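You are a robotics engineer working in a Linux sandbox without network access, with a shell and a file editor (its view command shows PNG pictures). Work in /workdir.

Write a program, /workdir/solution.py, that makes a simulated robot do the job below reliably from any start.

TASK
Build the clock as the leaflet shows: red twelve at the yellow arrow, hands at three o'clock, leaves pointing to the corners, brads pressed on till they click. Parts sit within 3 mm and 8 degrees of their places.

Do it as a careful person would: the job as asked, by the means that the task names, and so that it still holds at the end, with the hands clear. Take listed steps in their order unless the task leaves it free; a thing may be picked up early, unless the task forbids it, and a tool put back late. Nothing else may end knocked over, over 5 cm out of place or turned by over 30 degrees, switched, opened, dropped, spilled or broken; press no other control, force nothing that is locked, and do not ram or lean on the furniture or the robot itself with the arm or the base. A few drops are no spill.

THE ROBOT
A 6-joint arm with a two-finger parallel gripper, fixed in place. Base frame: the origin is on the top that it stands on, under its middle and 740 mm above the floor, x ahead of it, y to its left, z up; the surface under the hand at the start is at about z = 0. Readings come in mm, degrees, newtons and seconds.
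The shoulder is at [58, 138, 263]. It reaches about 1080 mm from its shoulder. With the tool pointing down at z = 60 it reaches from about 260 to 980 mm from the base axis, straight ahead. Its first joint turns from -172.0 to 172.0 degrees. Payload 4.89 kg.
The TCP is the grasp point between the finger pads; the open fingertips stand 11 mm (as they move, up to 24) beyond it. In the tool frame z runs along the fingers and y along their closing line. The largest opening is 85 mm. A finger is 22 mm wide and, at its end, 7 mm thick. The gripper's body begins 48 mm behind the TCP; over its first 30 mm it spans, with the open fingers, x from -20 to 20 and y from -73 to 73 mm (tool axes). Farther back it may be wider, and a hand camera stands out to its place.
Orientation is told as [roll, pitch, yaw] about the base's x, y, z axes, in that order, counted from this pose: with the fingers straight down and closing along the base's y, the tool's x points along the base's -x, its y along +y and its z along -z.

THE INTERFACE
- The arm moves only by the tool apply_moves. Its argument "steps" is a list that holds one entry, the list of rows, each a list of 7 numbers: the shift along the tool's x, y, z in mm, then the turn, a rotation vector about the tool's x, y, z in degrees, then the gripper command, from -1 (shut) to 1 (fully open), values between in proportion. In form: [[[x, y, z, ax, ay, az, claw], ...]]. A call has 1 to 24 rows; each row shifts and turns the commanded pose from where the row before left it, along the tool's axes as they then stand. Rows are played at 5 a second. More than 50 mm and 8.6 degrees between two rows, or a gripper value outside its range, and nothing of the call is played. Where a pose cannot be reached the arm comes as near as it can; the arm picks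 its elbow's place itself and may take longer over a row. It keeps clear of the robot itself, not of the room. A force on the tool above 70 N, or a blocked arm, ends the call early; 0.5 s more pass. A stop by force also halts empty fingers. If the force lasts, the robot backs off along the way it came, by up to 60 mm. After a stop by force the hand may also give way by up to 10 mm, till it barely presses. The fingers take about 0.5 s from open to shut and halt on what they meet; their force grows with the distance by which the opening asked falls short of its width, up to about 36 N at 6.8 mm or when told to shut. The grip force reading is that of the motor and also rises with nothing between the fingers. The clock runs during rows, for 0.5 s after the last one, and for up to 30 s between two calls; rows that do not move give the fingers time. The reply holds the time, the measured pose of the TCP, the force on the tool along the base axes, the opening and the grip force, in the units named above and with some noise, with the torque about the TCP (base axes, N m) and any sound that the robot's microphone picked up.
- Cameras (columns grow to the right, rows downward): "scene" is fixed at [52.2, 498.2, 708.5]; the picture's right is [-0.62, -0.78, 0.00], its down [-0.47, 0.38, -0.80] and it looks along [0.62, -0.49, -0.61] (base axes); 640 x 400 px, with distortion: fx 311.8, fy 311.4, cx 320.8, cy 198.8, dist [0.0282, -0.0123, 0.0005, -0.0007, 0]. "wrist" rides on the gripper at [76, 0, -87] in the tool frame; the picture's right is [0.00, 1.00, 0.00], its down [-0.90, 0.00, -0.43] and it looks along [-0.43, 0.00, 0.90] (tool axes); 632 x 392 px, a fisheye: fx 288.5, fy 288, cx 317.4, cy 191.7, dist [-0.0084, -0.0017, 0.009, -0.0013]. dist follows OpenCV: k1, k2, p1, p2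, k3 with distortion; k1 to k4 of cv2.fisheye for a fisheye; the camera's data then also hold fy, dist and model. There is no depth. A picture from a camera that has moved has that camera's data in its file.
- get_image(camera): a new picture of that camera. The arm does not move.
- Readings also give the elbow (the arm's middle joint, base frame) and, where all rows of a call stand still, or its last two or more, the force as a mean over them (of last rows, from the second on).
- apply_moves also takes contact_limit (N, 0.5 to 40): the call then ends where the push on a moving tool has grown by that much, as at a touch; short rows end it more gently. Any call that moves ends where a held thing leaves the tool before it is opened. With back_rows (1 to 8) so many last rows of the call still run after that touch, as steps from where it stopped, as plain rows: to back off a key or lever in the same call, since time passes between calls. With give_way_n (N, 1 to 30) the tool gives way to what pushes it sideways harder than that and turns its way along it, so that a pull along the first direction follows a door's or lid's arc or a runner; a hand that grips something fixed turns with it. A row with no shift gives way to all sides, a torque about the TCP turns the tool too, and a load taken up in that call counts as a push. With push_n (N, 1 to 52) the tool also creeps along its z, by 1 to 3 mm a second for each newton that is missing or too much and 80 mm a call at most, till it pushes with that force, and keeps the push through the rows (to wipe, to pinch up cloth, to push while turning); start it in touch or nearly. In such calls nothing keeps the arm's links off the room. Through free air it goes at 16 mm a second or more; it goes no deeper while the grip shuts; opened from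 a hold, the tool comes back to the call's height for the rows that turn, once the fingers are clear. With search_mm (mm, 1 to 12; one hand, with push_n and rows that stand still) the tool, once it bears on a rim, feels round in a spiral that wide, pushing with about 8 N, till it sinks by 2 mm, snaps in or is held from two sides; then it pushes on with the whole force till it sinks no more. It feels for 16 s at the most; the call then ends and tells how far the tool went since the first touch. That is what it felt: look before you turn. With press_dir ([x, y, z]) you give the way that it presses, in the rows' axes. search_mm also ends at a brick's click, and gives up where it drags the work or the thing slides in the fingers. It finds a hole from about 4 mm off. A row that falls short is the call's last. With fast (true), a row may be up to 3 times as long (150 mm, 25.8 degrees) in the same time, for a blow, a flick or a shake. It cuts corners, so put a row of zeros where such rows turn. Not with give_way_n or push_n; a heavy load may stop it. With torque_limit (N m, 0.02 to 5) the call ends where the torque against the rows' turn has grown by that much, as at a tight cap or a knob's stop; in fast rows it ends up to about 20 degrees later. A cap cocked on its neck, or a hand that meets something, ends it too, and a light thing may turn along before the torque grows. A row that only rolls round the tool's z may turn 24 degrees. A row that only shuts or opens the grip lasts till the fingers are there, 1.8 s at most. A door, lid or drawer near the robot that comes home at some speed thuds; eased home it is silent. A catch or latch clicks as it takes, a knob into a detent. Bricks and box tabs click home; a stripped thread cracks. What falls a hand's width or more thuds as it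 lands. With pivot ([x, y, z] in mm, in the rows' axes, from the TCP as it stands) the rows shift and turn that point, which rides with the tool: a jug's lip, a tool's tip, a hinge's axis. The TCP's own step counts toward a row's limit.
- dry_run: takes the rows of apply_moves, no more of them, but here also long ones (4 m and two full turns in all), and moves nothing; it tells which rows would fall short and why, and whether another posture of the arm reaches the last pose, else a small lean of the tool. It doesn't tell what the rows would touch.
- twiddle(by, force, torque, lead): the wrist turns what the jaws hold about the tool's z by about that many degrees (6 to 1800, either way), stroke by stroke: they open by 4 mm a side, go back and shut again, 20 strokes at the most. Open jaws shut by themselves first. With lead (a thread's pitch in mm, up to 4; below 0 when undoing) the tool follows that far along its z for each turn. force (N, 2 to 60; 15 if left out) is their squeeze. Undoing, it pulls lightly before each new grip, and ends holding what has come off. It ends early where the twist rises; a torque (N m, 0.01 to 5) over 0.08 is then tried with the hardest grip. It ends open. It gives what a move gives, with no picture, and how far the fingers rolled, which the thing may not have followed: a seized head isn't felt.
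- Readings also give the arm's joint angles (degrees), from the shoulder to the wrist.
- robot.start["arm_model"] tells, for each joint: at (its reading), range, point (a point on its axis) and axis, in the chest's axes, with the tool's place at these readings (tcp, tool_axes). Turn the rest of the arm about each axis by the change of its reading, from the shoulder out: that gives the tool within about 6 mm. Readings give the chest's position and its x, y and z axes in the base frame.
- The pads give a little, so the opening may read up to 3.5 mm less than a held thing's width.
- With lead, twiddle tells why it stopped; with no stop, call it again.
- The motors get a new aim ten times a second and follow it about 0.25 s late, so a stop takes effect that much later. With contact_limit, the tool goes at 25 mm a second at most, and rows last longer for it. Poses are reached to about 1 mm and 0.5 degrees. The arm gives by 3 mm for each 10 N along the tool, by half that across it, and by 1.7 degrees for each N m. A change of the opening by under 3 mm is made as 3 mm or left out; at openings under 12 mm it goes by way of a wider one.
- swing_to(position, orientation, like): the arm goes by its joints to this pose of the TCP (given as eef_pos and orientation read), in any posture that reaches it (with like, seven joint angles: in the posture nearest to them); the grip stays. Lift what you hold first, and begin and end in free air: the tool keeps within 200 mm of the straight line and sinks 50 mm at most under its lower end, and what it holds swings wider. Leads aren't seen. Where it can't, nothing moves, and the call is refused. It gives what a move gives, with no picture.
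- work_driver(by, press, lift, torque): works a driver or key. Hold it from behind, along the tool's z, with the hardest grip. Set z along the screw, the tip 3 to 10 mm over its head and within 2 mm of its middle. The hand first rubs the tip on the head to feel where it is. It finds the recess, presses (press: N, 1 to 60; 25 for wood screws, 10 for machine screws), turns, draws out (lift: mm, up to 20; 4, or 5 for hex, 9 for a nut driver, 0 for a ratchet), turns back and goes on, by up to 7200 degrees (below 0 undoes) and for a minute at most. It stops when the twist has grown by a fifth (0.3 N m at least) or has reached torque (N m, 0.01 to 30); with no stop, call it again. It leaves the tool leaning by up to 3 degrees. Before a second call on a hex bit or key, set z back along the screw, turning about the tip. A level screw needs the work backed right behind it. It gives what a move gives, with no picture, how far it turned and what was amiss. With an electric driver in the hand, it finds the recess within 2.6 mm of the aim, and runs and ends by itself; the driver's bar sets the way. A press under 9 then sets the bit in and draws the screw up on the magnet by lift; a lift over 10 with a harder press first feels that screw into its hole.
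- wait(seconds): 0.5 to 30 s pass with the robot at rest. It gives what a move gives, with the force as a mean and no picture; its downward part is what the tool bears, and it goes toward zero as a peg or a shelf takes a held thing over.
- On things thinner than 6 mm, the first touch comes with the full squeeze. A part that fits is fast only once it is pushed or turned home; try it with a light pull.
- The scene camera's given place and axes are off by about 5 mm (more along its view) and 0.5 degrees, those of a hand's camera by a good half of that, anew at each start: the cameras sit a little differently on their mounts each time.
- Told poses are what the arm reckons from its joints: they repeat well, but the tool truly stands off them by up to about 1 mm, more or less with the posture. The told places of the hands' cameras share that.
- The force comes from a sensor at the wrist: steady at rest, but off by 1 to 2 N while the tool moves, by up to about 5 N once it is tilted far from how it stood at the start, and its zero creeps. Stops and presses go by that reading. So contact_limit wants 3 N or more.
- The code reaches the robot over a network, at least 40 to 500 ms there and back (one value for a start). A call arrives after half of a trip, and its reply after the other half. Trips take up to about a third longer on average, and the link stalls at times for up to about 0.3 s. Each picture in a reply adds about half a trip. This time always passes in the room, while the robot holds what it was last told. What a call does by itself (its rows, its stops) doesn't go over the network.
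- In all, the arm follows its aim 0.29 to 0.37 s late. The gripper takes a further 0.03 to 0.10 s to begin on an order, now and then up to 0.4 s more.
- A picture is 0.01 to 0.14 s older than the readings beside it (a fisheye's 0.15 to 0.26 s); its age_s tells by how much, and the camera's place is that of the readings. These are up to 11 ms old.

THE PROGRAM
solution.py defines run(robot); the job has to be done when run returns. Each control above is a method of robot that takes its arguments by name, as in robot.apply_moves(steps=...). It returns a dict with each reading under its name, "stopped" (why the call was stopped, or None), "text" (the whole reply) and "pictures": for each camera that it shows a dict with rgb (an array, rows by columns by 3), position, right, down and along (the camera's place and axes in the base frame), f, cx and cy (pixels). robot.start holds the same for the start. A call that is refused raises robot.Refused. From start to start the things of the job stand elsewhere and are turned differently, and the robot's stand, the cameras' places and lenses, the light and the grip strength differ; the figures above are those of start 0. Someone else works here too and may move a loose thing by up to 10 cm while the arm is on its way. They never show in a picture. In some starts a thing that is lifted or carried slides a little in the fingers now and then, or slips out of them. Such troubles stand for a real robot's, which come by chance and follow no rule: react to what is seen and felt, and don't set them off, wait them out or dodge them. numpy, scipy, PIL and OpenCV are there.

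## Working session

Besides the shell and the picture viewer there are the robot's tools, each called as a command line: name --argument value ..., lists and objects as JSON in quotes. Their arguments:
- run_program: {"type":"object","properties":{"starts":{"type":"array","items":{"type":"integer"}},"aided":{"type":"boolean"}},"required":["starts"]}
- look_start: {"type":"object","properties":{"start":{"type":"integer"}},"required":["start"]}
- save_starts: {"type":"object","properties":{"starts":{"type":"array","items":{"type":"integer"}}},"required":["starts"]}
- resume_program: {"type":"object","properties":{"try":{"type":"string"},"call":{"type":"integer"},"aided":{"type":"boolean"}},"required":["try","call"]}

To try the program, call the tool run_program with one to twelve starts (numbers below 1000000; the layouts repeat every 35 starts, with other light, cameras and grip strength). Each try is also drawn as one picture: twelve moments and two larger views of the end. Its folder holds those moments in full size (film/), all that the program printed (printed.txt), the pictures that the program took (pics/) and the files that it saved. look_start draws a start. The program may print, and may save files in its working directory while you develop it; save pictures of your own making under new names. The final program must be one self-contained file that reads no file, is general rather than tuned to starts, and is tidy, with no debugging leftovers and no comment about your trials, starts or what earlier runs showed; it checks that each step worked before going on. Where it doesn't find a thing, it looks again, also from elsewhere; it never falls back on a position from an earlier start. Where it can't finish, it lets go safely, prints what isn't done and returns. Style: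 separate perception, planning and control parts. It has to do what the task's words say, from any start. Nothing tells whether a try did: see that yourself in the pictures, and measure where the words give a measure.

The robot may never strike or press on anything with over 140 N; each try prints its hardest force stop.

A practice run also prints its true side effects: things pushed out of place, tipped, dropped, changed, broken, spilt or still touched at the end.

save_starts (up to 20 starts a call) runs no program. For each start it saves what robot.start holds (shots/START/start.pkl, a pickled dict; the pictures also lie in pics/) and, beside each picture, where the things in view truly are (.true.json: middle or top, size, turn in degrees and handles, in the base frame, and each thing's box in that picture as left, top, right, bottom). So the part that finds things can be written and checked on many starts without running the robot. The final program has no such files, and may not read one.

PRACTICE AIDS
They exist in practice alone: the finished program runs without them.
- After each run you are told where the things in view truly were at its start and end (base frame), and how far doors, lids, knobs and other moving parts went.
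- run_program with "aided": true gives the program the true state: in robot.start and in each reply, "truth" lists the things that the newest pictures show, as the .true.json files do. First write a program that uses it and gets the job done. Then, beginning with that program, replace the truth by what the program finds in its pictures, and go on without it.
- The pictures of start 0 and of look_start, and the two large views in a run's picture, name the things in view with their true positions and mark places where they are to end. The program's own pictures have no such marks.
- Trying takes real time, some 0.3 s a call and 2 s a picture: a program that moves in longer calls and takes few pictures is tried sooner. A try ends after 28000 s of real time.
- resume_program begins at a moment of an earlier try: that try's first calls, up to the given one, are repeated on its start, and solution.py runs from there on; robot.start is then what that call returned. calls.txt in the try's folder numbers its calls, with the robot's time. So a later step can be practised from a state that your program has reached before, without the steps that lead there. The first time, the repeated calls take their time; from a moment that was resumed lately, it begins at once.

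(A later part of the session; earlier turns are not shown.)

```bash
cd /workdir && cat src/n_builder.py src/i_grasps.py
```

```text
# ======================================================================================
# The job: taking each part to its seat, and checking it there.
# ======================================================================================

def first(options):
    return next(iter(options), None)


class Hold:
    """A part in the jaws, with the tool's pose in its frame and the width of the grip."""

    def __init__(self, part, grasp, width):
        self.part, self.grasp, self.width = part, grasp, width


class Builder:
    """Builds the clock seat by seat; what goes wrong in a step is looked at and tried again."""

    TRIES = 10
    PRESSES = (15, 28, 40, 52)
    BACK = pose(-GraspPlanner.APPROACH * Z)

    def __init__(self, scout):
        self.scout, self.arm, self.scene = scout, scout.arm, scout.scene
        self.grasps = GraspPlanner(scout.planner)

    def fill(self, seat):
        """Puts a part into the seat; False if that hasn't worked."""
        for _ in range(self.TRIES):
            try:
                part = self.scout.find(seat.kind)
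                transfer = first(self.grasps.transfers(part, Assembling(seat, self.scene.plaque),
                                                       map_of(self.scene, part)))
                if transfer is None:
                    self.lay_better(part)
                else:
                    self.assemble(self.take(part, transfer), seat, transfer)
                    self.confirm(part, seat)
                    return True
            except Trouble as trouble:
                print(f"{seat.name}: {trouble}")
        return False

    def lose(self, part, near, why):
        self.scene.parts.remove(part)
        self.scout.search_near(near)
        raise Trouble(why)

    # ---- taking, carrying and setting down --------------------------------------------

    def take(self, part, transfer):
        """Grips a part and lifts it clear."""
        arm, scene, width = self.arm, self.scene, transfer.width
        space, planned = map_of(scene), part.pose @ transfer.grasp
        note("take", part.pose[:3, 3], part.tilt, "w", width, transfer.gap, "tilt", angle(planned[:3, 2], -Z), angle((transfer.goal @ transfer.grasp)[:3, 2], -Z), "tip", apply(transfer.grasp, fingertip(width) * Z), "short", transfer.short)
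        self.scout.set_opening(width + 2 * transfer.gap, space)
        if not self.scout.travel(planned @ self.BACK, space):
            part.failed.append(planned)
            raise Trouble("the hand found no way to the part")
        if not scene.measure(part, part.close_views + [self.scout.picture()]):
            self.lose(part, part.middle, "the part is no longer where it lay")
        tool = part.pose @ transfer.grasp
        note("measured", tool[:3, 3] - planned[:3, 3], turn_between(planned, tool))
        arrived = arm.reach(tool, 5, contact_limit=4) or distance(arm.tool, tool) < 2.5
        grasp = transfer.grasp @ pose(apply(invert(tool), arm.tool[:3, 3]) * (1, 0, 1))
        if arrived:
            arm.set_opening(width - 10 if width > 25 else 0)
        note("grip", arm.opening, apply(invert(tool), arm.tool[:3, 3]))
        if not (arrived and width - 4.5 < arm.opening < width + 2):
            part.failed.append(planned)
            self.let_go(max(width, arm.opening - 2 * transfer.gap * (not arrived)))
            self.scout.review(part)
            raise Trouble("the jaws did not close on the part as planned")
        corners = apply(part.pose, part.kind.corners)
        arm.lift(10 + max(0, map_of(scene, part).at(corners, 3).max() - corners[:, 2].min()))
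        part.close_views = []
        hold = Hold(part, grasp, width)
        self.check(hold)
        return hold

    def check(self, hold):
        if self.arm.opening < hold.width - 6:
            self.lose(hold.part, self.arm.tool[:3, 3], "the part has slipped out of the fingers")

    def carry(self, hold, goal, space):
        """Takes the held part to a pose; False if there is no way."""
        load = apply(invert(hold.grasp), hold.part.kind.corners)
        arrived = self.scout.travel(goal @ hold.grasp, space, 9, load)
        self.check(hold)
        return arrived

    def let_go(self, width):
        self.arm.set_opening(width + 2 * GraspPlanner.RELEASE_GAP)
        self.arm.move([self.arm.tool @ self.BACK], 12)

    def lay_better(self, part):
        """Moves a part that can't go straight to its seat to a free spot, more nearly upright."""
        space = map_of(self.scene, part)
        transfer = first(transfer for goal in self.grasps.resting_places(part, self.scene.mat, space)
                         for transfer in self.grasps.transfers(part, goal, space))
        if transfer is None:
            self.scout.review(part)
            raise Trouble("there is no way to grip the part")
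        self.set_down(self.take(part, transfer), transfer)

    def set_down(self, hold, transfer=None):
        """Sets the held part down on a free spot, and looks how it has come to lie."""
        arm, part, space = self.arm, hold.part, map_of(self.scene, hold.part)
        others = (other for goal in self.grasps.resting_places(part, self.scene.mat, space)
                  for other in self.grasps.deliveries(hold.grasp, hold.width, goal, space))
        for transfer in itertools.chain(filter(None, [transfer]), others):
            if self.carry(hold, shifted(transfer.goal, (transfer.short + 16) * Z), space):
                arm.feel_to(shifted(arm.tool, -(16 if transfer.short else 19) * Z))
                break
        else:
            arm.feel_to(shifted(arm.tool, -arm.tool[2, 3] * Z), 4)
        part.pose, part.failed = arm.tool @ invert(hold.grasp), []
        note("set down", part.pose[:3, 3], part.tilt)
        self.let_go(hold.width)
        self.scout.review(part)

    # ---- seating -----------------------------------------------------------------------

    def assemble(self, hold, seat, transfer):
        """Brings the held part into its seat and lets go, or else sets it down."""
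        scene, kind = self.scene, hold.part.kind
        for _ in range(3):
            space, home = map_of(scene, hold.part), invert(scene.plaque) @ transfer.goal
            if not self.carry(hold, shifted(transfer.goal, (seat.entry + 10) * Z), space):
                break
            view = self.scout.picture()
            if scene.follow_plaque([view], [apply(view.tool @ invert(hold.grasp), kind.solid)]):
                note("plaque", scene.log)
                grasp = scene.in_hand(kind, view, hold.grasp, hold.width)
                note("in hand", scene.log, grasp is not None and ((grasp @ invert(hold.grasp))[:3, 3], turn_between(hold.grasp, grasp)))
                if grasp is None:
                    break
                hold.grasp = grasp
                if self.lower(hold, seat, scene.plaque @ home @ grasp):
                    hold.part.pose = scene.plaque @ home
                    return self.let_go(hold.width)
                self.arm.lift(8)
            else:
                self.scout.find_plaque_again()
            transfer = first(self.grasps.deliveries(hold.grasp, hold.width, Assembling(seat, scene.plaque),
                                                    map_of(scene, hold.part)))
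            if transfer is None:
                break
        self.set_down(hold)
        raise Trouble("the part did not go into its seat")

    def lower(self, hold, seat, tool):
        """Lowers the tool toward this pose as far as the fingers allow; True if the part engages."""
        arm = self.arm
        short = self.grasps.shortfalls(tool[None], hold.width, map_of(self.scene, hold.part))[0]

        def height():
            return arm.tool[2, 3] - tool[2, 3]

        def sink():
            return arm.feel_to(shifted(arm.tool, ((short if short > 1 else -2) - height()) * Z))

        def engaged():
            return height() < max(seat.entry - 2.2, short + 1)

        # The ring comes down clear of the boss on the side of the jaws, and is then slid home.
        aside = 1.5 * (hold.part.kind is RING) * unit((tool[:3, 3] - self.scene.plaque[:3, 3]) * (1, 1, 0))
        arm.reach(shifted(tool, aside + (seat.entry + 3) * Z), 12)
        note("above", (arm.tool - tool)[:2, 3] - aside[:2])
        if sink() and not engaged():
            note("rim", height())
            arm.press(9, search_mm=5)
            note("searched", height(), (arm.tool - tool)[:2, 3])
            if engaged() and height() > short + 2:
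                sink()
        elif aside.any():
            arm.move([shifted(tool, height() * Z - 0.3 * aside)], 1)
        note("height", height(), short)
        self.check(hold)
        return engaged()

    def press_on(self, part, forces):
        """Presses on top of a part with the shut fingertips; True as soon as it clicks."""
        arm, space = self.arm, map_of(self.scene)
        top = np.array([*part.pose[:2, 3], part.solid[..., 2].max()])
        tool = tool_pose(top + fingertip(0) * Z, yaw_of(arm.tool))
        self.scout.set_opening(0, space)
        if not self.scout.travel(shifted(tool, 10 * Z), space, 5):
            raise Trouble("the hand found no way to press the part")
        arm.feel_to(shifted(tool, -3 * Z))
        clicked = "snap" in arm.heard
        for force in forces:
            if not clicked:
                arm.press(force)
                clicked = "snap" in arm.heard
                note("press", force, arm.tool[2, 3] - tool[2, 3], arm.heard)
        arm.lift(30)
        return clicked

    def confirm(self, part, seat):
        """Looks whether a part that has been let go sits in its seat."""
        scene = self.scene
        view = self.scout.picture()
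        scene.follow_plaque([view], [part.solid])
        part.pose, quality = scene.on_seat(part, seat, [view])
        home = scene.plaque @ seat.pose
        note("seated", round(quality, 2), (part.pose - home)[:3, 3], turn_between(home, part.pose)[2])
        if part.kind is BRAD:
            self.press_on(part, self.PRESSES)
        part.seat = seat
# ======================================================================================
# Planning: how to take a part so that it can be put where it belongs.
# ======================================================================================

def spins(degrees):
    return np.array([pose(rotation=turn(Z, a)) for a in degrees])


def surface_points(triangles, spacing=1.5):
    count = int(np.linalg.norm(triangles - np.roll(triangles, 1, axis=1), axis=2).max() / spacing) + 2
    a, b = np.triu_indices(count + 1)
    shares = np.stack([a, b - a, count - b], axis=1) / count
    points = (shares @ triangles).reshape(-1, 3)
    return points[np.unique((points / spacing).round(), axis=0, return_index=True)[1]]


@functools.lru_cache(None)
def grasps_of(kind):
    """Every way to hold a part: tool poses in the part's frame, their widths and their costs."""
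    surface = surface_points(kind.solid)
    poses, widths, costs = [], [], []
    for handle in kind.handles:
        tip, line = fingertip(handle.width), np.arange(handle.bottom + 0.25, handle.top, 0.5)
        centre = pose((0, handle.offset, line.mean()))
        sides = spins(handle.sides)
        if handle.offset:
            sides = np.concatenate([sides, sides @ centre @ spins([180]) @ invert(centre)])
        for pitch in np.arange(-180, 180, 6.0):
            level = centre @ pose(rotation=turn(Y, pitch) @ TOOL_DOWN)
            contact = apply(invert(level), line[:, None] * Z + handle.offset * Y)
            clear = {}
            for k, side in enumerate(sides[:1] if kind.is_round else sides):
                points = apply(invert(side @ level), surface)
                out = np.abs(points[:, 1]) - handle.width / 2
                clear[k] = points[(out > 0.7) & (out < 14)]
            for depth, aside in itertools.product(np.arange(-1.5, 12.1, 1.0), (0, -4, 4, -7.5, 7.5)):
                covered = 0.5 * np.sum((contact[:, 2] < depth - 0.3) & (np.abs(contact[:, 0] - aside) < 10))
                length = handle.top - handle.bottom
                if covered < min(3.9, 0.6 * length) or depth > length / 2 + 5:
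                    continue
                cost = (handle.awkward + abs(aside) / 4 + 0.5 * max(0, min(0.85 * length, 9) - covered)
                        + 0.15 * max(0, 4 - depth))
                free = [not np.any((np.abs(points[:, 0] - aside) < 11.8) & (points[:, 2] < depth + 1.2))
                        for points in clear.values()]
                chosen = sides[np.resize(free, len(sides))]
                poses.append(chosen @ level @ pose((aside, 0, depth - tip)))
                widths += [handle.width] * len(chosen)
                costs += [cost] * len(chosen)
    return np.concatenate(poses).astype(np.float32), np.array(widths), np.array(costs)


class Transfer:
    """A planned move of a part: the grasp in its frame, the jaws' width and the gap a side as they
    come, the part's pose at the goal, and how far above that the fingertips let it come."""

    def __init__(self, grasp, width, gap, goal, short):
        self.grasp, self.width, self.gap, self.goal, self.short = grasp, width, gap, goal, short


def turns_about(point, degrees):
    return pose(point) @ spins(degrees) @ pose(-point)


class Assembling:
    """The goal of putting a part into its seat."""

    def __init__(self, seat, plaque):
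        self.placed, self.kind = plaque @ seat.pose, seat.kind
        self.turns = turns_about(self.placed[:3, 3], range(0, 360, 15) if seat.any_turn else [0])
        self.most_short = seat.entry - min(0.4 * seat.entry, 7)

    def aim(self, grasps):
        """For each grasp, the part's pose at the goal and what the tool's tilt there costs."""
        goals = np.tile(self.placed, (len(grasps), 1, 1))
        if self.kind is BOBBIN:
            goals[grasps[:, 2, 2] > 0] = self.placed @ pose(2 * BOBBIN.middle, turn(X, 180))
        return goals, tilt_costs(goals @ grasps)


class Resting:
    """The goal of setting a part down on a free spot, as nearly upright as it can lie."""

    most_short = 7.0

    def __init__(self, kind, spot):
        self.kind, self.spot, self.turns = kind, spot, turns_about(spot, range(0, 360, 15))

    def aim(self, grasps):
        pitches = np.arange(-60, 61, 6.0)
        tools = np.array([turn(Y, pitch) @ TOOL_DOWN for pitch in pitches])
        rotations = tools @ grasps[:, None, :3, :3].transpose(0, 1, 3, 2)
        ups = rotations[..., 2, :]
        if self.kind is SPRIG:
            amiss = angle(ups, turn(X, self.kind.lying_tilt) @ Z)
        else:
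            tilts = angle(np.abs(ups) if self.kind is BOBBIN else ups, Z)
            amiss = np.abs(tilts - self.kind.lying_tilt)
        costs = (pitches / 40) ** 2 + np.minimum(amiss, 90) / 5 + amiss / 50
        goals = np.tile(np.eye(4), (len(grasps), 1, 1))
        goals[:, :3, :3] = rotations[np.arange(len(grasps)), costs.argmin(axis=1)]
        goals[:, :3, 3] = self.spot - goals[:, :3, :3] @ self.kind.middle
        goals[:, 2, 3] = self.spot[2] - np.min(goals[:, 2, :3] @ self.kind.corners.T, axis=1)
        return goals, costs.min(axis=1)


def tilt_costs(tools):
    tilts, rolls = angle(tools[:, :3, 2], -Z), np.degrees(np.arcsin(np.abs(tools[:, 2, 1])))
    return np.where((tilts < 64) & (rolls < 30), (tilts / 32) ** 2 + (rolls / 12) ** 2, np.inf)


class GraspPlanner:
    """Searches the grasps of a part for the best one that works at both ends of its move."""

    APPROACH = 32.0
    RELEASE_GAP = 3.5
    # Gap a side, room round and room under the fingertips, and the cost of making do with that.
    ROOMS = ((5.5, 3, 1.8, 0), (5.5, 2, 0.9, 0.5), (4, 1, 0.9, 1.3), (2.5, 1, 0.4, 2.5))

    def __init__(self, planner):
        self.planner = planner

    def workable(self, tools, space, opening):
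        """Which poses the arm can come to along the fingers, and leave straight upward."""
        good = np.ones(len(tools), bool)
        for back, up in ((0, 0), (self.APPROACH, 0), (0, 30)):
            if good.any():
                there = tools[good] @ pose(-back * Z)
                there[:, 2, 3] += up
                good[good] = self.planner.arm_clear(there, space, opening)[0]
        return good

    def rate_takes(self, tools, width, space):
        """The gap with which the fingertips fit round a part in each pose, and its cost."""
        gaps, costs = np.zeros(len(tools)), np.full(len(tools), np.inf)
        todo = np.flatnonzero(space.clearance(tools, pad_points(width, 2.5)[::7], 0) > 0)
        for gap, margin, above, cost in self.ROOMS:
            fits = space.clearance(tools[todo], pad_points(width, gap), margin) > above
            gaps[todo[fits]], costs[todo[fits]] = gap, cost
            todo = todo[~fits]
        return gaps, costs

    def shortfalls(self, tools, width, space):
        """How far above each pose the tool has to stay for its fingertips to open freely."""
        points = pad_points(width, self.RELEASE_GAP)
        tips = points[points[:, 2] > points[:, 2].max() - 8]
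        return np.maximum(0, 0.8 - space.clearance(tools, tips, 2))

    def transfers(self, part, goal, space):
        """Yields the transfers that work, about the best first, shunning grasps like failed ones."""
        grasps, widths, costs = grasps_of(part.kind)
        costs = costs + tilt_costs(part.pose @ grasps)
        for tool in part.failed:
            costs = costs + 3 * (np.einsum("nij,ij->n", (part.pose @ grasps)[:, :3, :3], tool[:3, :3]) > 2.8)
        index = np.flatnonzero(np.isfinite(costs))
        goals, goal_costs = goal.aim(grasps[index])
        keep = np.isfinite(goal_costs)
        index, goals, costs = index[keep], goals[keep], (costs[index] + goal_costs)[keep]
        grasps, widths, gaps = grasps[index].astype(float), widths[index], np.zeros(len(index))
        for width in set(widths):
            gaps[widths == width], extra = self.rate_takes(part.pose @ grasps[widths == width],
                                                           width, space)
            costs[widths == width] += extra
        order = np.argsort(costs)[:np.isfinite(costs).sum()]
        for chunk in np.array_split(order, len(order) // 400 + 1):
            takes = part.pose @ grasps[chunk]
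            shorts, totals = self.rate_leaves(goal, goals[chunk], grasps[chunk], widths[chunk], space)
            totals += (costs[chunk] + self.twist_costs(takes))[:, None]
            ranked = np.argsort(totals.min(axis=1))[:np.isfinite(totals.min(axis=1)).sum()]
            for batch in np.array_split(ranked, len(ranked) // 60 + 1):
                opening = np.max((widths + 2 * gaps)[chunk[batch]], initial=0)
                for k in batch[self.workable(takes[batch], space, opening)]:
                    n = chunk[k]
                    yield from self.best_leave(goal.turns @ goals[n], grasps[n], widths[n], gaps[n],
                                               shorts[k], totals[k], space)

    def deliveries(self, grasp, width, goal, space):
        """Yields the transfer, if there is one, that brings a part in the jaws to the goal."""
        goals = goal.aim(grasp[None])[0]
        shorts, costs = self.rate_leaves(goal, goals, grasp[None], np.array([width]), space)
        yield from self.best_leave(goal.turns @ goals[0], grasp, width, 0, shorts[0], costs[0], space)

    def rate_leaves(self, goal, goals, grasps, widths, space):
        """For each grasp and each turn of the goal, the shortfall there and the cost."""
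        leaves = goal.turns @ (goals @ grasps)[:, None]
        shorts = np.zeros(leaves.shape[:2])
        for width in set(widths):
            shorts[widths == width] = self.shortfalls(leaves[widths == width].reshape(-1, 4, 4), width,
                                                      space).reshape(-1, leaves.shape[1])
        return shorts, np.where(shorts < goal.most_short, self.twist_costs(leaves) + 0.25 * shorts, np.inf)

    def best_leave(self, goals, grasp, width, gap, shorts, costs, space):
        """A list with the transfer to the cheapest of these goals that works, or an empty one."""
        options = np.argsort(costs)[:np.isfinite(costs).sum()]
        tools = goals[options] @ grasp
        tools[:, 2, 3] += shorts[options]
        return [Transfer(grasp, width, gap, goals[k], shorts[k])
                for k in options[self.workable(tools, space, width + 2 * self.RELEASE_GAP)][:1]]

    def twist_costs(self, tools):
        """A slight cost for turning the last joint far from the middle of its range."""
        outward = np.moveaxis(tools[..., :3, 3] - self.planner.kinematics.points[0], -1, 0)
        return (wrap(heading(outward) - yaw_of(tools)) / 200) ** 2

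    def resting_places(self, part, mat, space):
        """Yields a few goals on free spots of the mat: roomy, handy for the arm, near the part."""
        grid = np.array(list(itertools.product(range(-400, 401, 16), range(-150, 151, 15), [0])))
        spots, radius = apply(mat, grid), part.kind.radius
        room = sum(12.0 * (space.at(spots, round(radius) + extra) < MAT_TOP + 1)
                   for extra in range(6, 70, 12))
        reach = np.linalg.norm((spots - self.planner.kinematics.points[0])[:, :2], axis=1)
        costs = np.linalg.norm(spots - part.middle, axis=1) / 300 - room / 25 + ((reach - 540) / 190) ** 2
        costs[(room == 0) | (np.abs(grid[:, :2]) > np.subtract(MAT_HALF, radius + 10)).any(axis=1)] = np.inf
        for _ in range(3):
            spot = spots[costs.argmin()]
            if np.isfinite(costs.min()):
                yield Resting(part.kind, spot)
            costs[np.linalg.norm(spots - spot, axis=1) < 70] = np.inf
```

```bash
cd /workdir && cat src/d_sight.py
```

```text
# ======================================================================================
# Perception: pictures of the hand camera, and fitting shapes to them.
# ======================================================================================

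class Camera:
    """What has been learnt about the hand camera: its true seat and how it renders the mat."""

    def __init__(self):
        self.seat = np.eye(4)
        self.mat_chroma = np.zeros(2, np.float32)


class View:
    """One picture, with the tool's pose and opening when it was taken."""

    def __init__(self, camera, picture, tool, opening):
        axes = np.array([picture["right"], picture["down"], picture["along"]], float).T
        self.told = pose(picture["position"], Rotation.from_matrix(axes).as_matrix())
        self.camera, self.tool, self.opening, self.rgb = camera, tool, opening, picture["rgb"]
        self.focal = np.array([picture["f"], picture["fy"]])
        self.centre = np.array([picture["cx"], picture["cy"]])
        self.distortion = np.array(picture["dist"])
        self.fingers = apply(tool, hand_triangles(opening))
        self.forget()

    def forget(self):
        """Drops what was worked out from the picture."""
        self._layers = {}

    @property
    def pose(self):
        return self.told @ self.camera.seat

    @property
    def eye(self):
        return self.pose[:3, 3]

    def lens(self, points):
        """The pixels of points that are given in the camera's axes."""
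        radius = np.hypot(points[..., 0], points[..., 1]) + 1e-9
        off_axis = np.arctan2(radius, points[..., 2])
        bent = off_axis * np.polyval([*self.distortion[::-1], 1], off_axis ** 2)
        return points[..., :2] * (bent / radius)[..., None] * self.focal + self.centre

    def project(self, points):
        return self.lens(apply(invert(self.pose), points))

    def in_frame(self, pixels):
        size = np.array(self.rgb.shape[1::-1])
        return (((pixels > 3) & (pixels < size - 4)).all(axis=-1)
                & (np.linalg.norm(pixels - self.centre, axis=-1) < 0.485 * size[0]))

    def shows(self, points):
        points = np.atleast_2d(points)
        return self.in_frame(self.project(points)) & ~hidden_behind(self.fingers, self.eye, points)

    def layer(self, name):
        """The picture as "contrast", "chroma", "open" (not covered by the hand) or a colour."""
        if name not in self._layers:
            make = {"contrast": self._contrast, "chroma": self._chroma, "open": self._open}
            self._layers[name] = make[name]() if name in make else self._likeness(*COLOURS[name])
        return self._layers[name]

    def _contrast(self):
        red, green, blue = np.moveaxis(self.rgb.astype(np.float32), 2, 0)
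        return np.dstack([blurred((red + green + blue) / 3, 0.5), blurred(red - green, 0.8),
                          blurred((red + green) / 2 - blue, 0.8)])

    def _chroma(self):
        red, green, blue = np.moveaxis(np.log(blurred(self.rgb.astype(np.float32), 0.8) + 6), 2, 0)
        lightness = (red + green + blue) / 3
        usual = np.percentile(lightness[:len(lightness) * 2 // 3:4, ::4], 60)
        return np.dstack([red - green, green - blue, lightness - usual])

    def _open(self):
        rows, columns = np.indices(self.rgb.shape[:2])
        mask = self.in_frame(np.dstack([columns, rows])).astype(np.float32)
        for part in hand_boxes(self.opening):
            outline = self.project(apply(self.tool, box_points(*part, 8)))
            cv2.fillConvexPoly(mask, cv2.convexHull(outline.round().astype(np.int32)), 0)
        return mask

    def _likeness(self, chroma, along, across, lightness):
        layer, hue = self.layer("chroma"), unit(chroma).astype(np.float32)
        off = layer[..., :2] - self.camera.mat_chroma - np.float32(chroma)
        spread = (off @ hue / along) ** 2 + (off @ (hue[::-1] * np.float32((1, -1))) / across) ** 2
        inside = np.minimum(layer[..., 2] - lightness[0], lightness[1] - layer[..., 2])
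        return np.clip(0.5 + inside / 0.4, 0, 1) / (1 + spread ** 3)


def blurred(image, sigma):
    return cv2.GaussianBlur(image, (0, 0), sigma)


def sampled(image, pixels, smooth=cv2.INTER_LINEAR):
    """The image at a 2-d array of pixels."""
    return cv2.remap(image, pixels.astype(np.float32), None, smooth,
                     borderMode=cv2.BORDER_REPLICATE)


def edge_profiles(shape, colours, view, placed, screens, reach):
    """Looks across each visible edge of a shape, placed in the camera's axes, for a contrast.

    Gives the edge points, their pixels, normals and weights, and for each of them the offsets
    and strengths of the contrasts found, or None if nothing of the shape shows."""
    index, contour = shape.visible_edges(invert(placed)[:3, 3])
    pixels = view.lens(apply(placed, shape.points[index]))
    seen = view.in_frame(pixels) & ~hidden_behind(
        np.concatenate([view.fingers, *screens]), view.eye,
        apply(view.pose @ placed, shape.points[index]))
    if not seen.any():
        return None
    index, contour, pixels = index[seen], contour[seen], pixels[seen]
    points = shape.points[index]
    along, inward = (10 * (view.lens(apply(placed, points + 0.1 * direction[index])) - pixels)
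                     for direction in (shape.tangents, shape.inward))
    weights = np.minimum(np.linalg.norm(along, axis=1) * shape.lengths[index] / 3, 1)
    along = unit(along)
    normals = along[:, ::-1] * (1, -1)
    normals *= np.where(np.sum(normals * inward, axis=1) > 0, -1, 1)[:, None]
    offsets = np.arange(-np.ceil(reach) - 2, np.ceil(reach) + 2.1, 0.5)
    lines = pixels[:, None] + offsets[:, None] * normals[:, None]
    profile = sum(sampled(view.layer("contrast"), lines + k * along[:, None], cv2.INTER_CUBIC)
                  for k in (-1, 0, 1)) / 3
    slope = np.linalg.norm(profile[:, 4:-2] - profile[:, 2:-4], axis=2)
    before, here, after = slope[:, :-2], slope[:, 1:-1], slope[:, 2:]
    peak = (here > before) & (here >= after)
    exact = offsets[4:-4] + 0.25 * peak * (before - after) / np.minimum(before - 2 * here + after, -1e-6)
    strength = peak * (here ** 2 / (here ** 2 + 3.0 ** 2)) ** 2
    for colour in set(colours):
        own = (np.array(colours) == colour)[shape.piece[index]]
        if own.any():
            likeness = sampled(view.layer(colour), lines[own])
            inside, outside = likeness[:, :-8], likeness[:, 8:] * (colour != "wood")
            strength[own] *= np.where(contour[own, None], (0.15 + 0.85 * inside) * (1 - 0.6 * outside),
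                                      0.1 + 0.6 * np.maximum(inside, outside))
    return points, pixels, normals, weights, exact, strength


def align(shape, views, place, freedom, widths, colours=(), screens=()):
    """Fits a shape's edges to the pictures; gives the best parameters and a score up to 1.

    place(parameters, view) is the shape's pose in the camera's axes, freedom tells how far
    each parameter may be from zero, and widths (mm) how far from each edge to look, by rounds."""
    freedom = np.asarray(freedom, float)
    free, values, score = np.flatnonzero(freedom), np.zeros(len(freedom)), 0.0
    for width in widths:
        found = []
        for view in views:
            placed = place(values, view)
            spread = np.hypot(0.7, width * view.focal[0] / np.linalg.norm(placed[:3, 3]))
            profiles = edge_profiles(shape, colours, view, placed, screens, 2.5 * spread)
            if profiles is not None:
                points, pixels, normals, weights, offsets, strength = profiles
                moved = [view.lens(apply(place(values + step, view), points)) - pixels
                         for step in 1e-3 * np.eye(len(values))[free]]
                slopes = 1e3 * np.sum(np.array(moved) * normals, axis=2).T
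                found.append((slopes / spread, weights, offsets / spread, strength))
        if not found:
            return values, 0.0
        change = np.zeros(len(free))
        for _ in range(5):
            normal = np.diag(freedom[free] ** -2)
            pull, support = -normal @ values[free], 0.0
            for slopes, weights, offsets, strength in found:
                votes = strength * np.exp(-0.5 * (offsets - (slopes @ change)[:, None]) ** 2)
                total = votes.sum(axis=1)
                trust = weights / (total + 0.2)
                normal = normal + slopes.T @ (slopes * (trust * total)[:, None])
                pull = pull + slopes.T @ (trust * np.sum(votes * offsets, axis=1))
                support += weights @ votes.max(axis=1)
            change = np.linalg.solve(normal, pull)
        values[free] += change
        score = support / (sum(entry[1].sum() for entry in found) + 2)
    return values, score


def refine(kind, views, guess, freedom, reach=2.5, screens=(), frame=None):
    """The pose of a part near the guess, and its score.

    freedom (mm and degrees) is along and about the axes of the frame, or else about the base's
    axes through the part's middle."""
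    frame = pose(apply(guess, kind.middle)) if frame is None else frame
    within = invert(frame) @ guess

    def moved(values):
        return frame @ nudged(np.eye(4), values) @ within

    widths = [w for w in (4, 2.5, 1.6, 1.0, 0.6) if kind.slack < w <= reach] + [kind.slack] * 2
    values, score = align(kind.shape, views, lambda values, view: invert(view.pose) @ moved(values),
                          freedom, widths, kind.colours, screens)
    return moved(values), score


def overlap(kind, views, placed):
    """How well the colours of a part in this pose cover those in the pictures, from 0 to 1."""
    colours = sorted(set(kind.colours) - {"mirror"})
    paint = np.array([1 + (colours + ["mirror"]).index(colour) for colour in kind.colours])[kind.shape.owner]
    triangles = apply(placed, kind.shape.triangles)
    common, either = np.zeros(len(colours)), np.full(len(colours), 30.0)
    for view in views:
        middle = apply(placed, kind.middle)
        half = int(1.35 * kind.radius * view.focal[0] / np.linalg.norm(middle - view.eye))
        corner = view.project(middle).round() - half
        corners = (16 * (view.project(triangles) - corner)).astype(np.int32)
        canvas = np.zeros((2 * half + 1,) * 2, np.uint8)
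        for k in np.argsort(-np.linalg.norm(triangles.mean(axis=1) - view.eye, axis=1)):
            cv2.fillConvexPoly(canvas, corners[k], int(paint[k]), shift=4)
        pixels = corner + np.dstack(np.indices(canvas.shape)[::-1])
        near = ndimage.distance_transform_edt(canvas == 0) < 8 * half / kind.radius
        counted = near * (canvas <= len(colours)) * sampled(view.layer("open"), pixels)
        for k, colour in enumerate(colours):
            drawn, seen = counted * (canvas == k + 1), counted * sampled(view.layer(colour), pixels)
            common[k] += np.minimum(drawn, seen).sum()
            either[k] += np.maximum(drawn, seen).sum()
    weights = np.sqrt(either)
    return weights @ (common / either) / weights.sum()


def edge_field(contrast, sigma):
    """Edge directions as doubled angles, so that the two ways across an edge count alike."""
    dy, dx = np.gradient(contrast, axis=(0, 1))
    xx, yy, xy = (np.sum(a * b, axis=2) for a, b in ((dx, dx), (dy, dy), (dx, dy)))
    field = np.dstack([xx - yy, 2 * xy]) / (xx + yy + 3.0 ** 2)[..., None]
    return blurred(field, sigma) * sigma * 1.2


def fields_at(view, pixels, colours, sigma):
    """Edge directions and the slopes of the colours, two channels each, on a grid of pixels."""
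    fields = [edge_field(sampled(view.layer("contrast"), pixels), sigma)]
    for colour in colours:
        dy, dx = np.gradient(blurred(sampled(view.layer(colour), pixels), 1.3 * sigma))
        fields.append(-3.2 * sigma * np.dstack([dx, dy]))
    return np.dstack(fields) * sampled(view.layer("open"), pixels)[..., None]


def edge_channels(along, inward, contour):
    """What edges that run in these directions give in the channels of fields_at."""
    normals = unit(along[:, 1::-1] * (1, -1))
    normals *= np.where(np.sum(normals * inward[:, :2], axis=1) > 0, -1, 1)[:, None]
    return np.stack([normals[:, 0] ** 2 - normals[:, 1] ** 2, 2 * normals.prod(axis=1),
                     normals[:, 0] * contour, normals[:, 1] * contour])


def match_table(kind, view, centre, rotations, reach):
    """How well the part, in each rotation, matches a picture when shifted across the sight.

    Gives the table (rotation, row, column) and the matrix that turns a shift into a cell."""
    cell, stride = 0.75 * max(1, kind.radius / 40), 2
    sight = centre - view.eye
    frame = turn_onto(Z, sight)
    shifts = int(reach / cell / stride) + 1
    inner = int(1.15 * kind.radius / cell) + 2
    ticks = np.arange(-inner - shifts * stride, inner + shifts * stride + 1) * cell
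    pixels = view.project(centre + np.dstack(np.meshgrid(ticks, ticks)) @ frame[:, :2].T)
    colours = sorted(set(kind.colours))
    fields = fields_at(view, pixels, colours, (1.0 + kind.slack) / 0.75)
    side = 2 * inner + 1
    windows = np.lib.stride_tricks.sliding_window_view(fields, (side, side), axis=(0, 1))
    windows = windows[::stride, ::stride]

    shape = kind.shape
    outlines = [shape.edges_from(-sight @ rotation) for rotation in rotations]
    owner = np.concatenate([np.full(len(index), k) for k, (index, _) in enumerate(outlines)])
    index, contour = (np.concatenate(column) for column in zip(*outlines))
    turned = (frame.T @ rotations)[owner]
    points, along, inward = (np.einsum("nij,nj->ni", turned, v[index]) for v in (
        shape.points - kind.middle, shape.tangents, shape.inward))
    depth = np.linalg.norm(sight)
    spots = np.clip((points[:, :2] * depth / (depth + points[:, 2:]) / cell).round() + inner,
                    0, side - 1).astype(int)
    weights = np.linalg.norm(along[:, :2], axis=1) * shape.lengths[index] * np.where(contour, 1, 0.5)
    weights /= np.bincount(owner, weights)[owner]
    first = 2 + 2 * np.array([colours.index(c) for c in kind.colours])[shape.piece[index]]
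    channels = np.stack([0 * first, 0 * first + 1, first, first + 1])
    values = weights * edge_channels(along, inward, contour)
    used, columns = np.unique((channels * side + spots[:, 1]) * side + spots[:, 0], return_inverse=True)
    templates = sparse.csr_matrix((values.ravel(), (np.tile(owner, 4), columns.ravel())),
                                  (len(rotations), len(used)), np.float32)
    seen = windows[(slice(None), slice(None), *np.unravel_index(used, windows.shape[2:]))]
    table = templates @ np.ascontiguousarray(seen.reshape(-1, len(used)).T)
    return table.reshape(-1, *windows.shape[:2]), frame[:, :2] / (cell * stride)


def search(kind, views, centre, reach, rotations, floors, count):
    """The likeliest poses of a part within reach of the centre, with its foot between the floors."""
    ticks = np.arange(-reach, reach + 0.1, 1.5)
    depths = -np.min((kind.corners - kind.middle) @ rotations[:, 2].T, axis=0)
    heights = np.arange(floors[0] + depths.min() - 1, floors[1] + depths.max() + 1.1, 2.0)
    centre = np.array([*centre[:2], heights.mean()])
    level = np.stack(np.meshgrid(ticks, ticks, [0]), axis=-1).reshape(-1, 3)
    offsets = level + (heights - centre[2])[:, None, None] * Z
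    lookups = []
    for view in views:
        sight = centre - view.eye
        flat = offsets / (1 + offsets @ sight / (sight @ sight))[..., None]
        widest = np.abs(flat @ turn_onto(Z, sight)[:, :2]).max()
        table, to_cell = match_table(kind, view, centre, rotations, widest)
        cells = (flat @ to_cell).round().astype(int) + table.shape[1] // 2
        lookups.append((table.reshape(len(table), -1), cells @ (1, table.shape[1])))
    scores, places = np.full(len(rotations), -9.0), np.zeros((len(rotations), 3))
    for k, height in enumerate(heights):
        total = sum(table[:, cells[k]] for table, cells in lookups)
        foot = height - depths
        better = (foot > floors[0] - 2) & (foot < floors[1] + 2) & (total.max(axis=1) > scores)
        scores[better] = total.max(axis=1)[better]
        places[better] = centre + offsets[k, total.argmax(axis=1)[better]]
    poses = []
    for k in np.argsort(-scores):
        T = pose(places[k], rotations[k]) @ pose(-kind.middle)
        if all(misturn(kind, T, other) > 28 for other in poses):
            poses.append(T)
            if len(poses) == count:
                break
    return poses


def misturn(kind, A, B):
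    """The angle between two poses of a part, as far as it can be seen on the part."""
    if kind.is_round:
        return angle(A[:3, 2], B[:3, 2])
    return np.linalg.norm(turn_between(A, B))


def all_rotations(kind):
    """Rotations that cover every way in which the part can lie, the upright ones first."""
    spins = [np.eye(3)] if kind.is_round else [turn(Z, a) for a in range(0, 360, 18)]
    axes = [Z, -Z, *sphere_directions(220 if kind.is_round else 110)]
    return np.array([turn_onto(Z, axis) @ spin for axis in axes for spin in spins])


class Plan:
    """A level grid on which pictures are laid out as seen from above."""

    def __init__(self, centre, reach, cell, height):
        ticks = np.arange(-reach, reach + cell / 2, cell)
        x, y = np.meshgrid(centre[0] + ticks, centre[1] + ticks)
        self.cell, self.points = cell, np.dstack([x, y, np.full_like(x, height)])

    def fields(self, view, colours, sigma):
        return fields_at(view, view.project(self.points), colours, sigma)

    def mosaic(self, views, colours, sigma):
        covers = sum(sampled(view.layer("open"), view.project(self.points)) for view in views)
        return sum(self.fields(view, colours, sigma) for view in views) / (covers[..., None] + 0.3)

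    def template(self, shape, yaws, middle=(0, 0, 0)):
        """A shape's edges from above, averaged over the yaws, in the channels of fields_at."""
        index, contour = shape.visible_edges(middle + 1e4 * Z)
        half = int(np.linalg.norm((shape.points - middle)[:, :2], axis=1).max() / self.cell) + 1
        template = np.zeros((2 * half + 1, 2 * half + 1, 4), np.float32)
        for yaw in yaws:
            points, along, inward = (v[index] @ turn(Z, yaw).T for v in (
                shape.points - middle, shape.tangents, shape.inward))
            weights = np.linalg.norm(along[:, :2], axis=1) * shape.lengths[index]
            column, row = (points[:, :2] / self.cell).round().astype(int).T + half
            np.add.at(template, (row, column),
                      (edge_channels(along, inward, contour) * weights / weights.sum()).T)
        return template / len(yaws)

    @staticmethod
    def match(fields, template):
        return sum(cv2.filter2D(fields[..., k], -1, template[..., k], borderType=cv2.BORDER_CONSTANT)
                   for k in range(fields.shape[2]))

    def best_places(self, fields, shape, yaws, count):
        """The level poses in which the shape matches the fields best."""
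        places = []
        for yaw in yaws:
            _, score, _, (column, row) = cv2.minMaxLoc(self.match(fields, self.template(shape, [yaw])))
            places.append((score, pose(self.points[row, column], turn(Z, yaw))))
        return [T for _, T in sorted(places, key=lambda place: -place[0])[:count]]

    def peaks(self, scores, spacing, least):
        size = int(spacing / self.cell) * 2 + 1
        top = (scores == cv2.dilate(scores, np.ones((size, size), np.uint8))) & (scores > least)
        return scores[top], self.points[top]


def settle(shape, views, guess, freedom, widths, colours=(), screens=()):
    """The pose of a piece of the workplace near the guess, and its score."""
    values, score = align(shape, views, lambda values, view: invert(view.pose) @ nudged(guess, values),
                          freedom, widths, colours, screens)
    return nudged(guess, values), score
```

```bash
cd /workdir && cat src/e_scene.py
```

```text
SURE, LIKELY, FAINT = 0.85, 0.6, 0.3    # the quality of a fit


class Part:
    """A part that has been found; seat is the place on the plaque that it has taken, if any."""

    def __init__(self, kind, placed, quality):
        self.kind, self.pose, self.quality, self.seat = kind, placed, quality, None
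        self.close_views, self.failed = [], []

    @property
    def middle(self):
        return apply(self.pose, self.kind.middle)

    @property
    def tilt(self):
        return angle(self.pose[:3, 2], Z)

    @property
    def solid(self):
        return apply(self.pose, self.kind.solid)

    def covers(self, point, margin):
        """Whether the part's outline from above, widened by the margin, holds the point."""
        outline = cv2.convexHull(apply(self.pose, self.kind.corners)[:, :2].astype(np.float32))
        inside = cv2.pointPolygonTest(outline, tuple(map(float, point[:2])), True)
        return inside > -margin and (self.kind is not RING or inside < 18.5 + margin)


class Scene:
    """Where everything stands, as far as the pictures have shown."""

    BORDER = np.array([125, 125])

    def __init__(self):
        self.camera = Camera()
        self.plaque = self.mat = self.leaflet = None
        self.racks, self.parts = [], []

    def furniture(self):
        """Triangles of all that is neither a part nor flat."""
        pieces = [stand_triangles()]
        if self.plaque is not None:
            pieces += [apply(self.plaque, piece) for piece in PLAQUE_SOLID]
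        if self.leaflet is not None:
            pieces.append(apply(self.leaflet, LEAFLET.triangles))
        pieces += [apply(T, rack_solid(half)) for T, half in zip(self.racks, RACK_HALVES)]
        return np.concatenate(pieces)

    def screens(self, point, but=None, within=75):
        """Triangles of what may hide things near the point."""
        return [self.furniture()] + [
            part.solid for part in self.parts if part is not but
            and np.linalg.norm(part.middle - point) < within + part.kind.radius]

    def floor_at(self, points):
        """The height of the table, mat, rack or plaque under each point."""
        points = np.atleast_2d(points)
        floor = np.zeros(len(points))
        for T, half in [(self.mat, MAT_HALF), *zip(self.racks, RACK_HALVES), (self.plaque, PLAQUE_HALF)]:
            floor[(np.abs(apply(invert(T), points)[:, :2]) < half).all(axis=1)] = T[2, 3]
        return floor

    def floors_round(self, point, reach):
        floors = self.floor_at(point + box_points((-reach, -reach, 0), (reach, reach, 0), reach / 3))
        return floors.min(), floors.max()

    def heap_round(self, point, reach, but=None):
        """The height of the highest part within reach of the point, on which another may lie."""
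        return max((part.solid[..., 2].max() for part in self.parts
                    if part is not but and part.covers(point, reach)), default=0)

    def on_workplace(self, points):
        return (np.abs(apply(invert(self.mat), points)[:, :2]) < MAT_HALF + self.BORDER).all(axis=1)

    def missing(self):
        """How many parts of each kind are still to be found."""
        counts = {kind: sum(seat.kind is kind for seat in SEATS)
                  - sum(part.kind is kind for part in self.parts) for kind in KINDS}
        return {kind: count for kind, count in counts.items() if count > 0}

    def move_plaque(self, placed):
        for part in self.parts:
            if part.seat is not None:
                part.pose = placed @ invert(self.plaque) @ part.pose
        self.plaque = placed

    # ---- the workplace ---------------------------------------------------------------

    def find_plaque(self, views):
        """Looks for the plaque all over the table."""
        plan = Plan((450, 0), 600, 2.5, MAT_TOP + PLAQUE_THICKNESS)
        guesses = plan.best_places(plan.mosaic(views, [], 1.5), PLAQUE, range(0, 360, 4), 4)
        fits = [settle(PLAQUE, views, guess @ pose(rotation=turn(Z, half_turn)),
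                       [9, 9, 5, 0, 0, 3], (8, 5, 3, 2))
                for guess in guesses for half_turn in (0, 180)]
        fits = [(T, score) for T, score in fits if score > 0.35 and arrow_shows(views, T)]
        if fits:
            self.move_plaque(max(fits, key=lambda fit: fit[1])[0])
        return bool(fits)

    def find_mat(self, views):
        """Takes the mat's colour from round the plaque, then finds the mat and the leaflet."""
        margin = box_points((-170, -130, -PLAQUE_THICKNESS), (170, 130, -PLAQUE_THICKNESS), 8)
        margin = apply(self.plaque, margin[(np.abs(margin[:, :2]) > (150, 115)).any(axis=1)])
        chroma = np.concatenate([sampled(view.layer("chroma"), view.project(margin)[None])[0][
            view.shows(margin), :2] for view in views])
        crowd = (np.linalg.norm(chroma[:, None] - chroma[::4], axis=2) < 0.03).sum(axis=0)
        near = np.linalg.norm(chroma - chroma[::4][crowd.argmax()], axis=1) < 0.04
        self.camera.mat_chroma = np.median(chroma[near], axis=0)
        plan = Plan(self.plaque[:2, 3], 620, 4, MAT_TOP)
        guess = plan.best_places(plan.mosaic(views, ["mat"], 1.5), MAT, range(0, 180, 2), 1)[0]
        if guess[:3, 1] @ guess[:3, 3] < 0:
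            guess = guess @ pose(rotation=turn(Z, 180))
        self.mat, score = settle(MAT, views, guess, [9, 9, 0, 0, 0, 3], (10, 6, 4, 2), ["mat"],
                                 [self.furniture()])
        fits = [settle(LEAFLET, views, self.mat @ pose((x, MAT_HALF[1] + 10, -MAT_TOP)),
                       [15, 15, 0, 0, 0, 2], (15, 10, 6, 3), ["white"], [self.furniture()])
                for x in range(-200, 201, 40)]
        self.leaflet, leaflet_score = max(fits, key=lambda fit: fit[1])
        return score > 0.2 and leaflet_score > 0.2

    def calibrate(self, views):
        """Fits the plaque's pose and the camera's seat on the hand together."""
        def place(values, view):
            return invert(view.told @ nudged(np.eye(4), values[6:])) @ nudged(self.plaque, values)

        values, score = align(PLAQUE, views, place, [8, 8, 8, 0.05, 0.05, 2, 4, 4, 4, 0.5, 0.5, 0.5],
                              (7, 5, 4, 2.5, 1.5, 1, 0.5, 0.3, 0.3))
        self.camera.seat, self.plaque = nudged(np.eye(4), values[6:]), nudged(self.plaque, values)
        return score > 0.4

    def find_racks(self, views):
        """Refines the mat and the leaflet in closer pictures, and finds the racks on the mat."""
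        self.racks, screens = [], [self.furniture()]
        self.mat = settle(MAT, views, self.mat, [9, 9, 0, 0, 0, 1], (6, 4, 2, 1, 0.5), ["mat"],
                          screens)[0]
        self.leaflet = settle(LEAFLET, views, self.leaflet, [8, 8, 0, 0, 0, 1], (6, 4, 2, 1),
                              ["white"], [stand_triangles()])[0]
        plan = Plan(self.mat[:2, 3], 460, 2, MAT_TOP + RACK_HEIGHT)
        fields = plan.mosaic(views, ["wood"], 1.5) * np.float32((0.3, 0.3, 1, 1))
        taken = [(self.plaque, PLAQUE_HALF)]
        fields *= (np.abs(apply(invert(self.mat), plan.points)[..., :2]) < MAT_HALF).all(axis=2)[..., None]
        for shape, half in zip(RACKS, RACK_HALVES):
            for T, size in taken:
                fields[(np.abs(apply(invert(T), plan.points)[..., :2]) < np.add(size, 10)).all(axis=2)] = 0
            guess = plan.best_places(fields, shape, range(0, 180, 3), 1)[0]
            self.racks.append(settle(shape, views, guess, [9, 9, 0, 0, 0, 3], (4, 2, 1, 0.5),
                                     ["wood"], screens)[0])
            taken.append((self.racks[-1], half))

    # ---- the parts -------------------------------------------------------------------

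    def hints(self, kinds, views):
        """For each kind, places where the pictures suggest such a part, the most striking first."""
        found, templates, furniture = {kind: [] for kind in kinds}, {}, self.furniture()
        colours = sorted({kind.colours[0] for kind in kinds})
        for view in views:
            reach = min(view.eye[2] - 14, 300)
            plan = Plan(view.eye + reach * view.pose[:3, :3] @ unit((0, -0.25, 1)), reach, 1.25, 14)
            fields = plan.fields(view, colours, 1.3)
            view.forget()
            for kind in kinds:
                if kind not in templates:
                    templates[kind] = hint_template(plan, kind)
                first = 2 + 2 * colours.index(kind.colours[0])
                scores, points = plan.peaks(
                    plan.match(fields[..., [0, 1, first, first + 1]], templates[kind]), 10, 0.04)
                if len(points):
                    points = self.landing(view.eye, points)
                    good = (self.on_workplace(points) & (angle(points - view.eye, -Z) < 50)
                            & ~hidden_behind(furniture, view.eye, points + 3 * Z))
                    if not kind.has_stem:
                        scores = np.where(points[:, 2] > MAT_TOP + 12, 0.5, 1) * scores
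                    found[kind] += zip(scores[good], points[good])
        places = {kind: [] for kind in kinds}
        for kind in kinds:
            for _, point in sorted(found[kind], key=lambda peak: -peak[0]):
                if all(np.linalg.norm(point - other) > 12 for other in places[kind]):
                    places[kind].append(point)
        return places

    def landing(self, eye, points):
        """Where the lines of sight through the points first come a part's height above a floor."""
        result = points.copy()
        for floor in (0, MAT_TOP, MAT_TOP + RACK_HEIGHT, self.plaque[2, 3]):
            there = eye + (points - eye) * ((floor + 9 - eye[2]) / (points[:, 2:] - eye[2]))
            landed = self.floor_at(there) > floor - 1
            result[landed] = there[landed]
        return result

    def fit(self, kind, views, centre, reach, but=None):
        """The part that best explains the pictures within reach of the centre, or None."""
        screens = self.screens(centre, but)
        views = [view for view in views if view.shows(centre)[0]
                 and not hidden_behind(screens[0], view.eye, centre[None] + 4 * Z)[0]]
        if not views:
            return None
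        views = sorted(views, key=lambda view: np.linalg.norm(view.eye - centre))[:3]
        low, high = self.floors_round(centre, kind.radius + reach / 2)
        floors = (min(low, high - STEM) if high > MAT_TOP + 1 else low,
                  max(high, self.heap_round(centre, kind.radius / 2, but)))
        rotations = all_rotations(kind)
        tilts = angle(rotations[:, :, 2], Z)
        parts = [self.judge(kind, views, guess, screens)
                 for group, count in ((tilts < 1, 2), (tilts > 179, 1), (tilts < 181, 4))
                 for guess in search(kind, views, centre, reach, rotations[group], floors, count)]
        return max(parts, key=lambda part: part.quality)

    def judge(self, kind, views, guess, screens):
        """The part near the guess: level if that fits as well, and rated by pictures and footing."""
        placed, score = refine(kind, views, guess, [3, 3, 3, 12, 12, 12], 2.5, screens)
        middle, tilt = apply(placed, kind.middle), angle(placed[:3, 2], Z)
        if tilt < 14 or angle(guess[:3, 2], Z) < 1:
            level = pose(middle, turn_onto(placed[:3, 2], Z) @ placed[:3, :3]) @ pose(-kind.middle)
            level, level_score = refine(kind, views, level, [2, 2, 2, 0, 0, 0 if kind.is_round else 8],
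                                        1.6, screens)
            low, high = self.floors_round(middle, 0.7 * kind.radius)
            if level_score > score * (0.8 if low == high else 0.96):
                placed, score = level, level_score + 0.06
        doubt = np.clip(0.03 * (abs(self.gap_under(kind, placed)) - 3), 0, 0.25)
        # Wood on the wooden table shows by its edges alone.
        colour = 2.5 * score - 1.2 if kind is BOBBIN else overlap(kind, views, placed)
        if kind is RING:
            placed, marked = turned_to_twelve(views, placed)
            doubt += 0.2 * (not marked)
        return Part(kind, placed, score + colour - doubt)

    def gap_under(self, kind, placed):
        """How far a part in this pose hovers above the floor; a stem may stand in a hole."""
        corners = apply(placed, kind.corners)
        floors = self.floor_at(corners)
        in_hole = (kind.corners[:, 2] < -1) & (floors > MAT_TOP + 1)
        return np.min((corners[:, 2] - floors)[~in_hole])

    def measure(self, part, views):
        """Brings a loose part's pose up to date from close pictures; False if it isn't there."""
        screens, kind = self.screens(part.middle, part), part.kind
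        seen = self.judge(kind, views[-1:], part.pose, screens)
        if seen.quality < LIKELY:
            return False
        if part.tilt < 0.1 and seen.tilt < 0.1:
            gap = self.gap_under(kind, part.pose)
            guess = shifted(part.pose, -gap * Z * (abs(gap) < 2))
            part.pose = refine(kind, views[-1:], guess, [2, 2, 0, 0, 0, 0 if kind.is_round else 6],
                               2.5, screens)[0]
        else:
            part.pose = self.judge(kind, views, part.pose, screens).pose
        return True

    def in_hand(self, kind, view, grasp, width):
        """The grasp as the picture shows it, or None if the part is not where the jaws took it."""
        frame = view.tool @ pose((fingertip(width) - 5) * Z)
        guess, spin = view.tool @ invert(grasp), 0 if kind.is_round else 6
        placed, score = refine(kind, [view], guess, [1, 0.1, 0, 0, 0, spin], 1.6, (), frame)
        for start in (0, 3, 6):
            slid, slid_score = refine(kind, [view], shifted(guess, -start * Z),
                                      [2, 0.1, 2, 0.1, 8, spin], 2.5, (), frame)
            if slid_score > 1.15 * score + 0.01:
                placed, score = slid, slid_score / 1.15
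        self.log = score, overlap(kind, [view], placed)
        return invert(placed) @ view.tool if score > 0.15 else None

    def on_seat(self, part, seat, views):
        """A part's pose on the axis of a seat, at whatever height, and the quality of that fit."""
        kind, home = part.kind, self.plaque @ seat.pose
        screens = self.screens(home[:3, 3], part)
        fits = []
        for height in np.arange(0, seat.entry + 3, 3):
            guess = pose(home[:3, 3] + height * Z, turn_onto(part.pose[:3, 2], Z) @ part.pose[:3, :3])
            placed, score = refine(kind, views, guess, [0.05, 0.05, 2, 0, 0, 0 if kind.is_round else 8],
                                   1.6, screens, pose(guess[:3, 3]))
            fits.append((placed, score + overlap(kind, views, placed)))
        placed, quality = max(fits, key=lambda fit: fit[1])
        return turned_to_twelve(views, placed)[0] if kind is RING else placed, quality

    def follow_plaque(self, views, screens=()):
        """Brings the plaque's pose up to date; False if it isn't about where it was."""
        screens = [*screens, *(part.solid for part in self.parts if part.seat is not None)]
        placed, score = settle(PLAQUE, views, self.plaque, [3, 3, 0.3, 0, 0, 1],
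                               (4, 2.5, 1.5, 1, 0.5, 0.3), (), screens)
        self.log = score
        if score > 0.3:
            self.move_plaque(placed)
        return score > 0.3

    def find_parts(self, wanted, views):
        """Adds at most so many parts of each kind to the known ones; gives the doubtful fits."""
        doubtful = []
        for kind, hints in self.hints(list(wanted), views).items():
            fits, tries = [], wanted[kind] + (16 if kind in (BOBBIN, BRAD) else 5)
            for hint in hints:
                sure = best_apart([fit for fit in fits if fit.quality > SURE], self.parts)
                if not tries or len(sure) >= wanted[kind]:
                    break
                if not claimed(hint, self.parts + sure):
                    tries -= 1
                    fits += filter(None, [self.fit(kind, views, hint, 11)])
            fits = best_apart(fits, self.parts)
            self.parts += [fit for fit in fits[:wanted[kind]] if fit.quality > SURE]
            doubtful += [fit for fit in fits[:wanted[kind] + 2] if FAINT < fit.quality <= SURE]
        for view in views:
            view.forget()
        return sorted(doubtful, key=lambda fit: -fit.quality)


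def claimed(point, parts):
    """Whether the point lies in or under one of the parts."""
    return any(part.covers(point, 1) and part.middle[2] > point[2] - 14 for part in parts)


def best_apart(fits, known):
    """The fits, best first, without those that lie in a better one or in a known part."""
    chosen = []
    for fit in sorted(fits, key=lambda fit: -fit.quality):
        if not claimed(fit.middle, known + chosen):
            chosen.append(fit)
    return chosen


def hint_template(plan, kind):
    """A part from above, turned every way; only parts of dull colours are sought by their edges."""
    if kind.is_round:
        template = plan.template(kind.shape, range(0, 360, 10), kind.middle)
    else:
        template = plan.template(Shape([rod(12 if kind is SPRIG else 7, 0, 1)]), range(0, 360, 10))
    template[..., :2] *= 1.0 if kind in (BOBBIN, BRAD) else 0.15
    return template


def arrow_shows(views, plaque):
    """Whether there is something yellow where the plaque in this pose has its arrow."""
    arrow = apply(plaque, [ARROW])
    return any(sampled(view.layer("chroma"), view.project(arrow)[None])[0, 0, 1] > 0.5
               for view in views if view.shows(arrow)[0])


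def turned_to_twelve(views, ring):
    """The ring's pose with its y toward the red twelve if that shows, and whether it does."""
    around = np.radians(np.arange(360.0))
    band = apply(ring, np.arange(46, 60, 0.5)[:, None, None] * np.stack(
        [np.cos(around), np.sin(around), 0 * around], axis=1) + 8 * Z)
    redness, looks = np.zeros(360), np.full(360, 1e-3)
    for view in views:
        pixels = view.project(band)
        shown = sampled(view.layer("open"), pixels).min(axis=0) > 0.9
        if shown.any():
            red = sampled(view.layer("chroma"), pixels)[..., 0].mean(axis=0)
            redness += shown * (red - np.median(red[shown]))
            looks += shown
    redness = ndimage.gaussian_filter1d(redness / looks, 4, mode="wrap")
    twelve = redness.argmax()
    if redness[twelve] < 0.1 or np.take(looks, range(twelve - 10, twelve + 11), mode="wrap").min() < 1:
        return ring, False
    return ring @ pose(rotation=turn(Z, twelve - 90)), True
```

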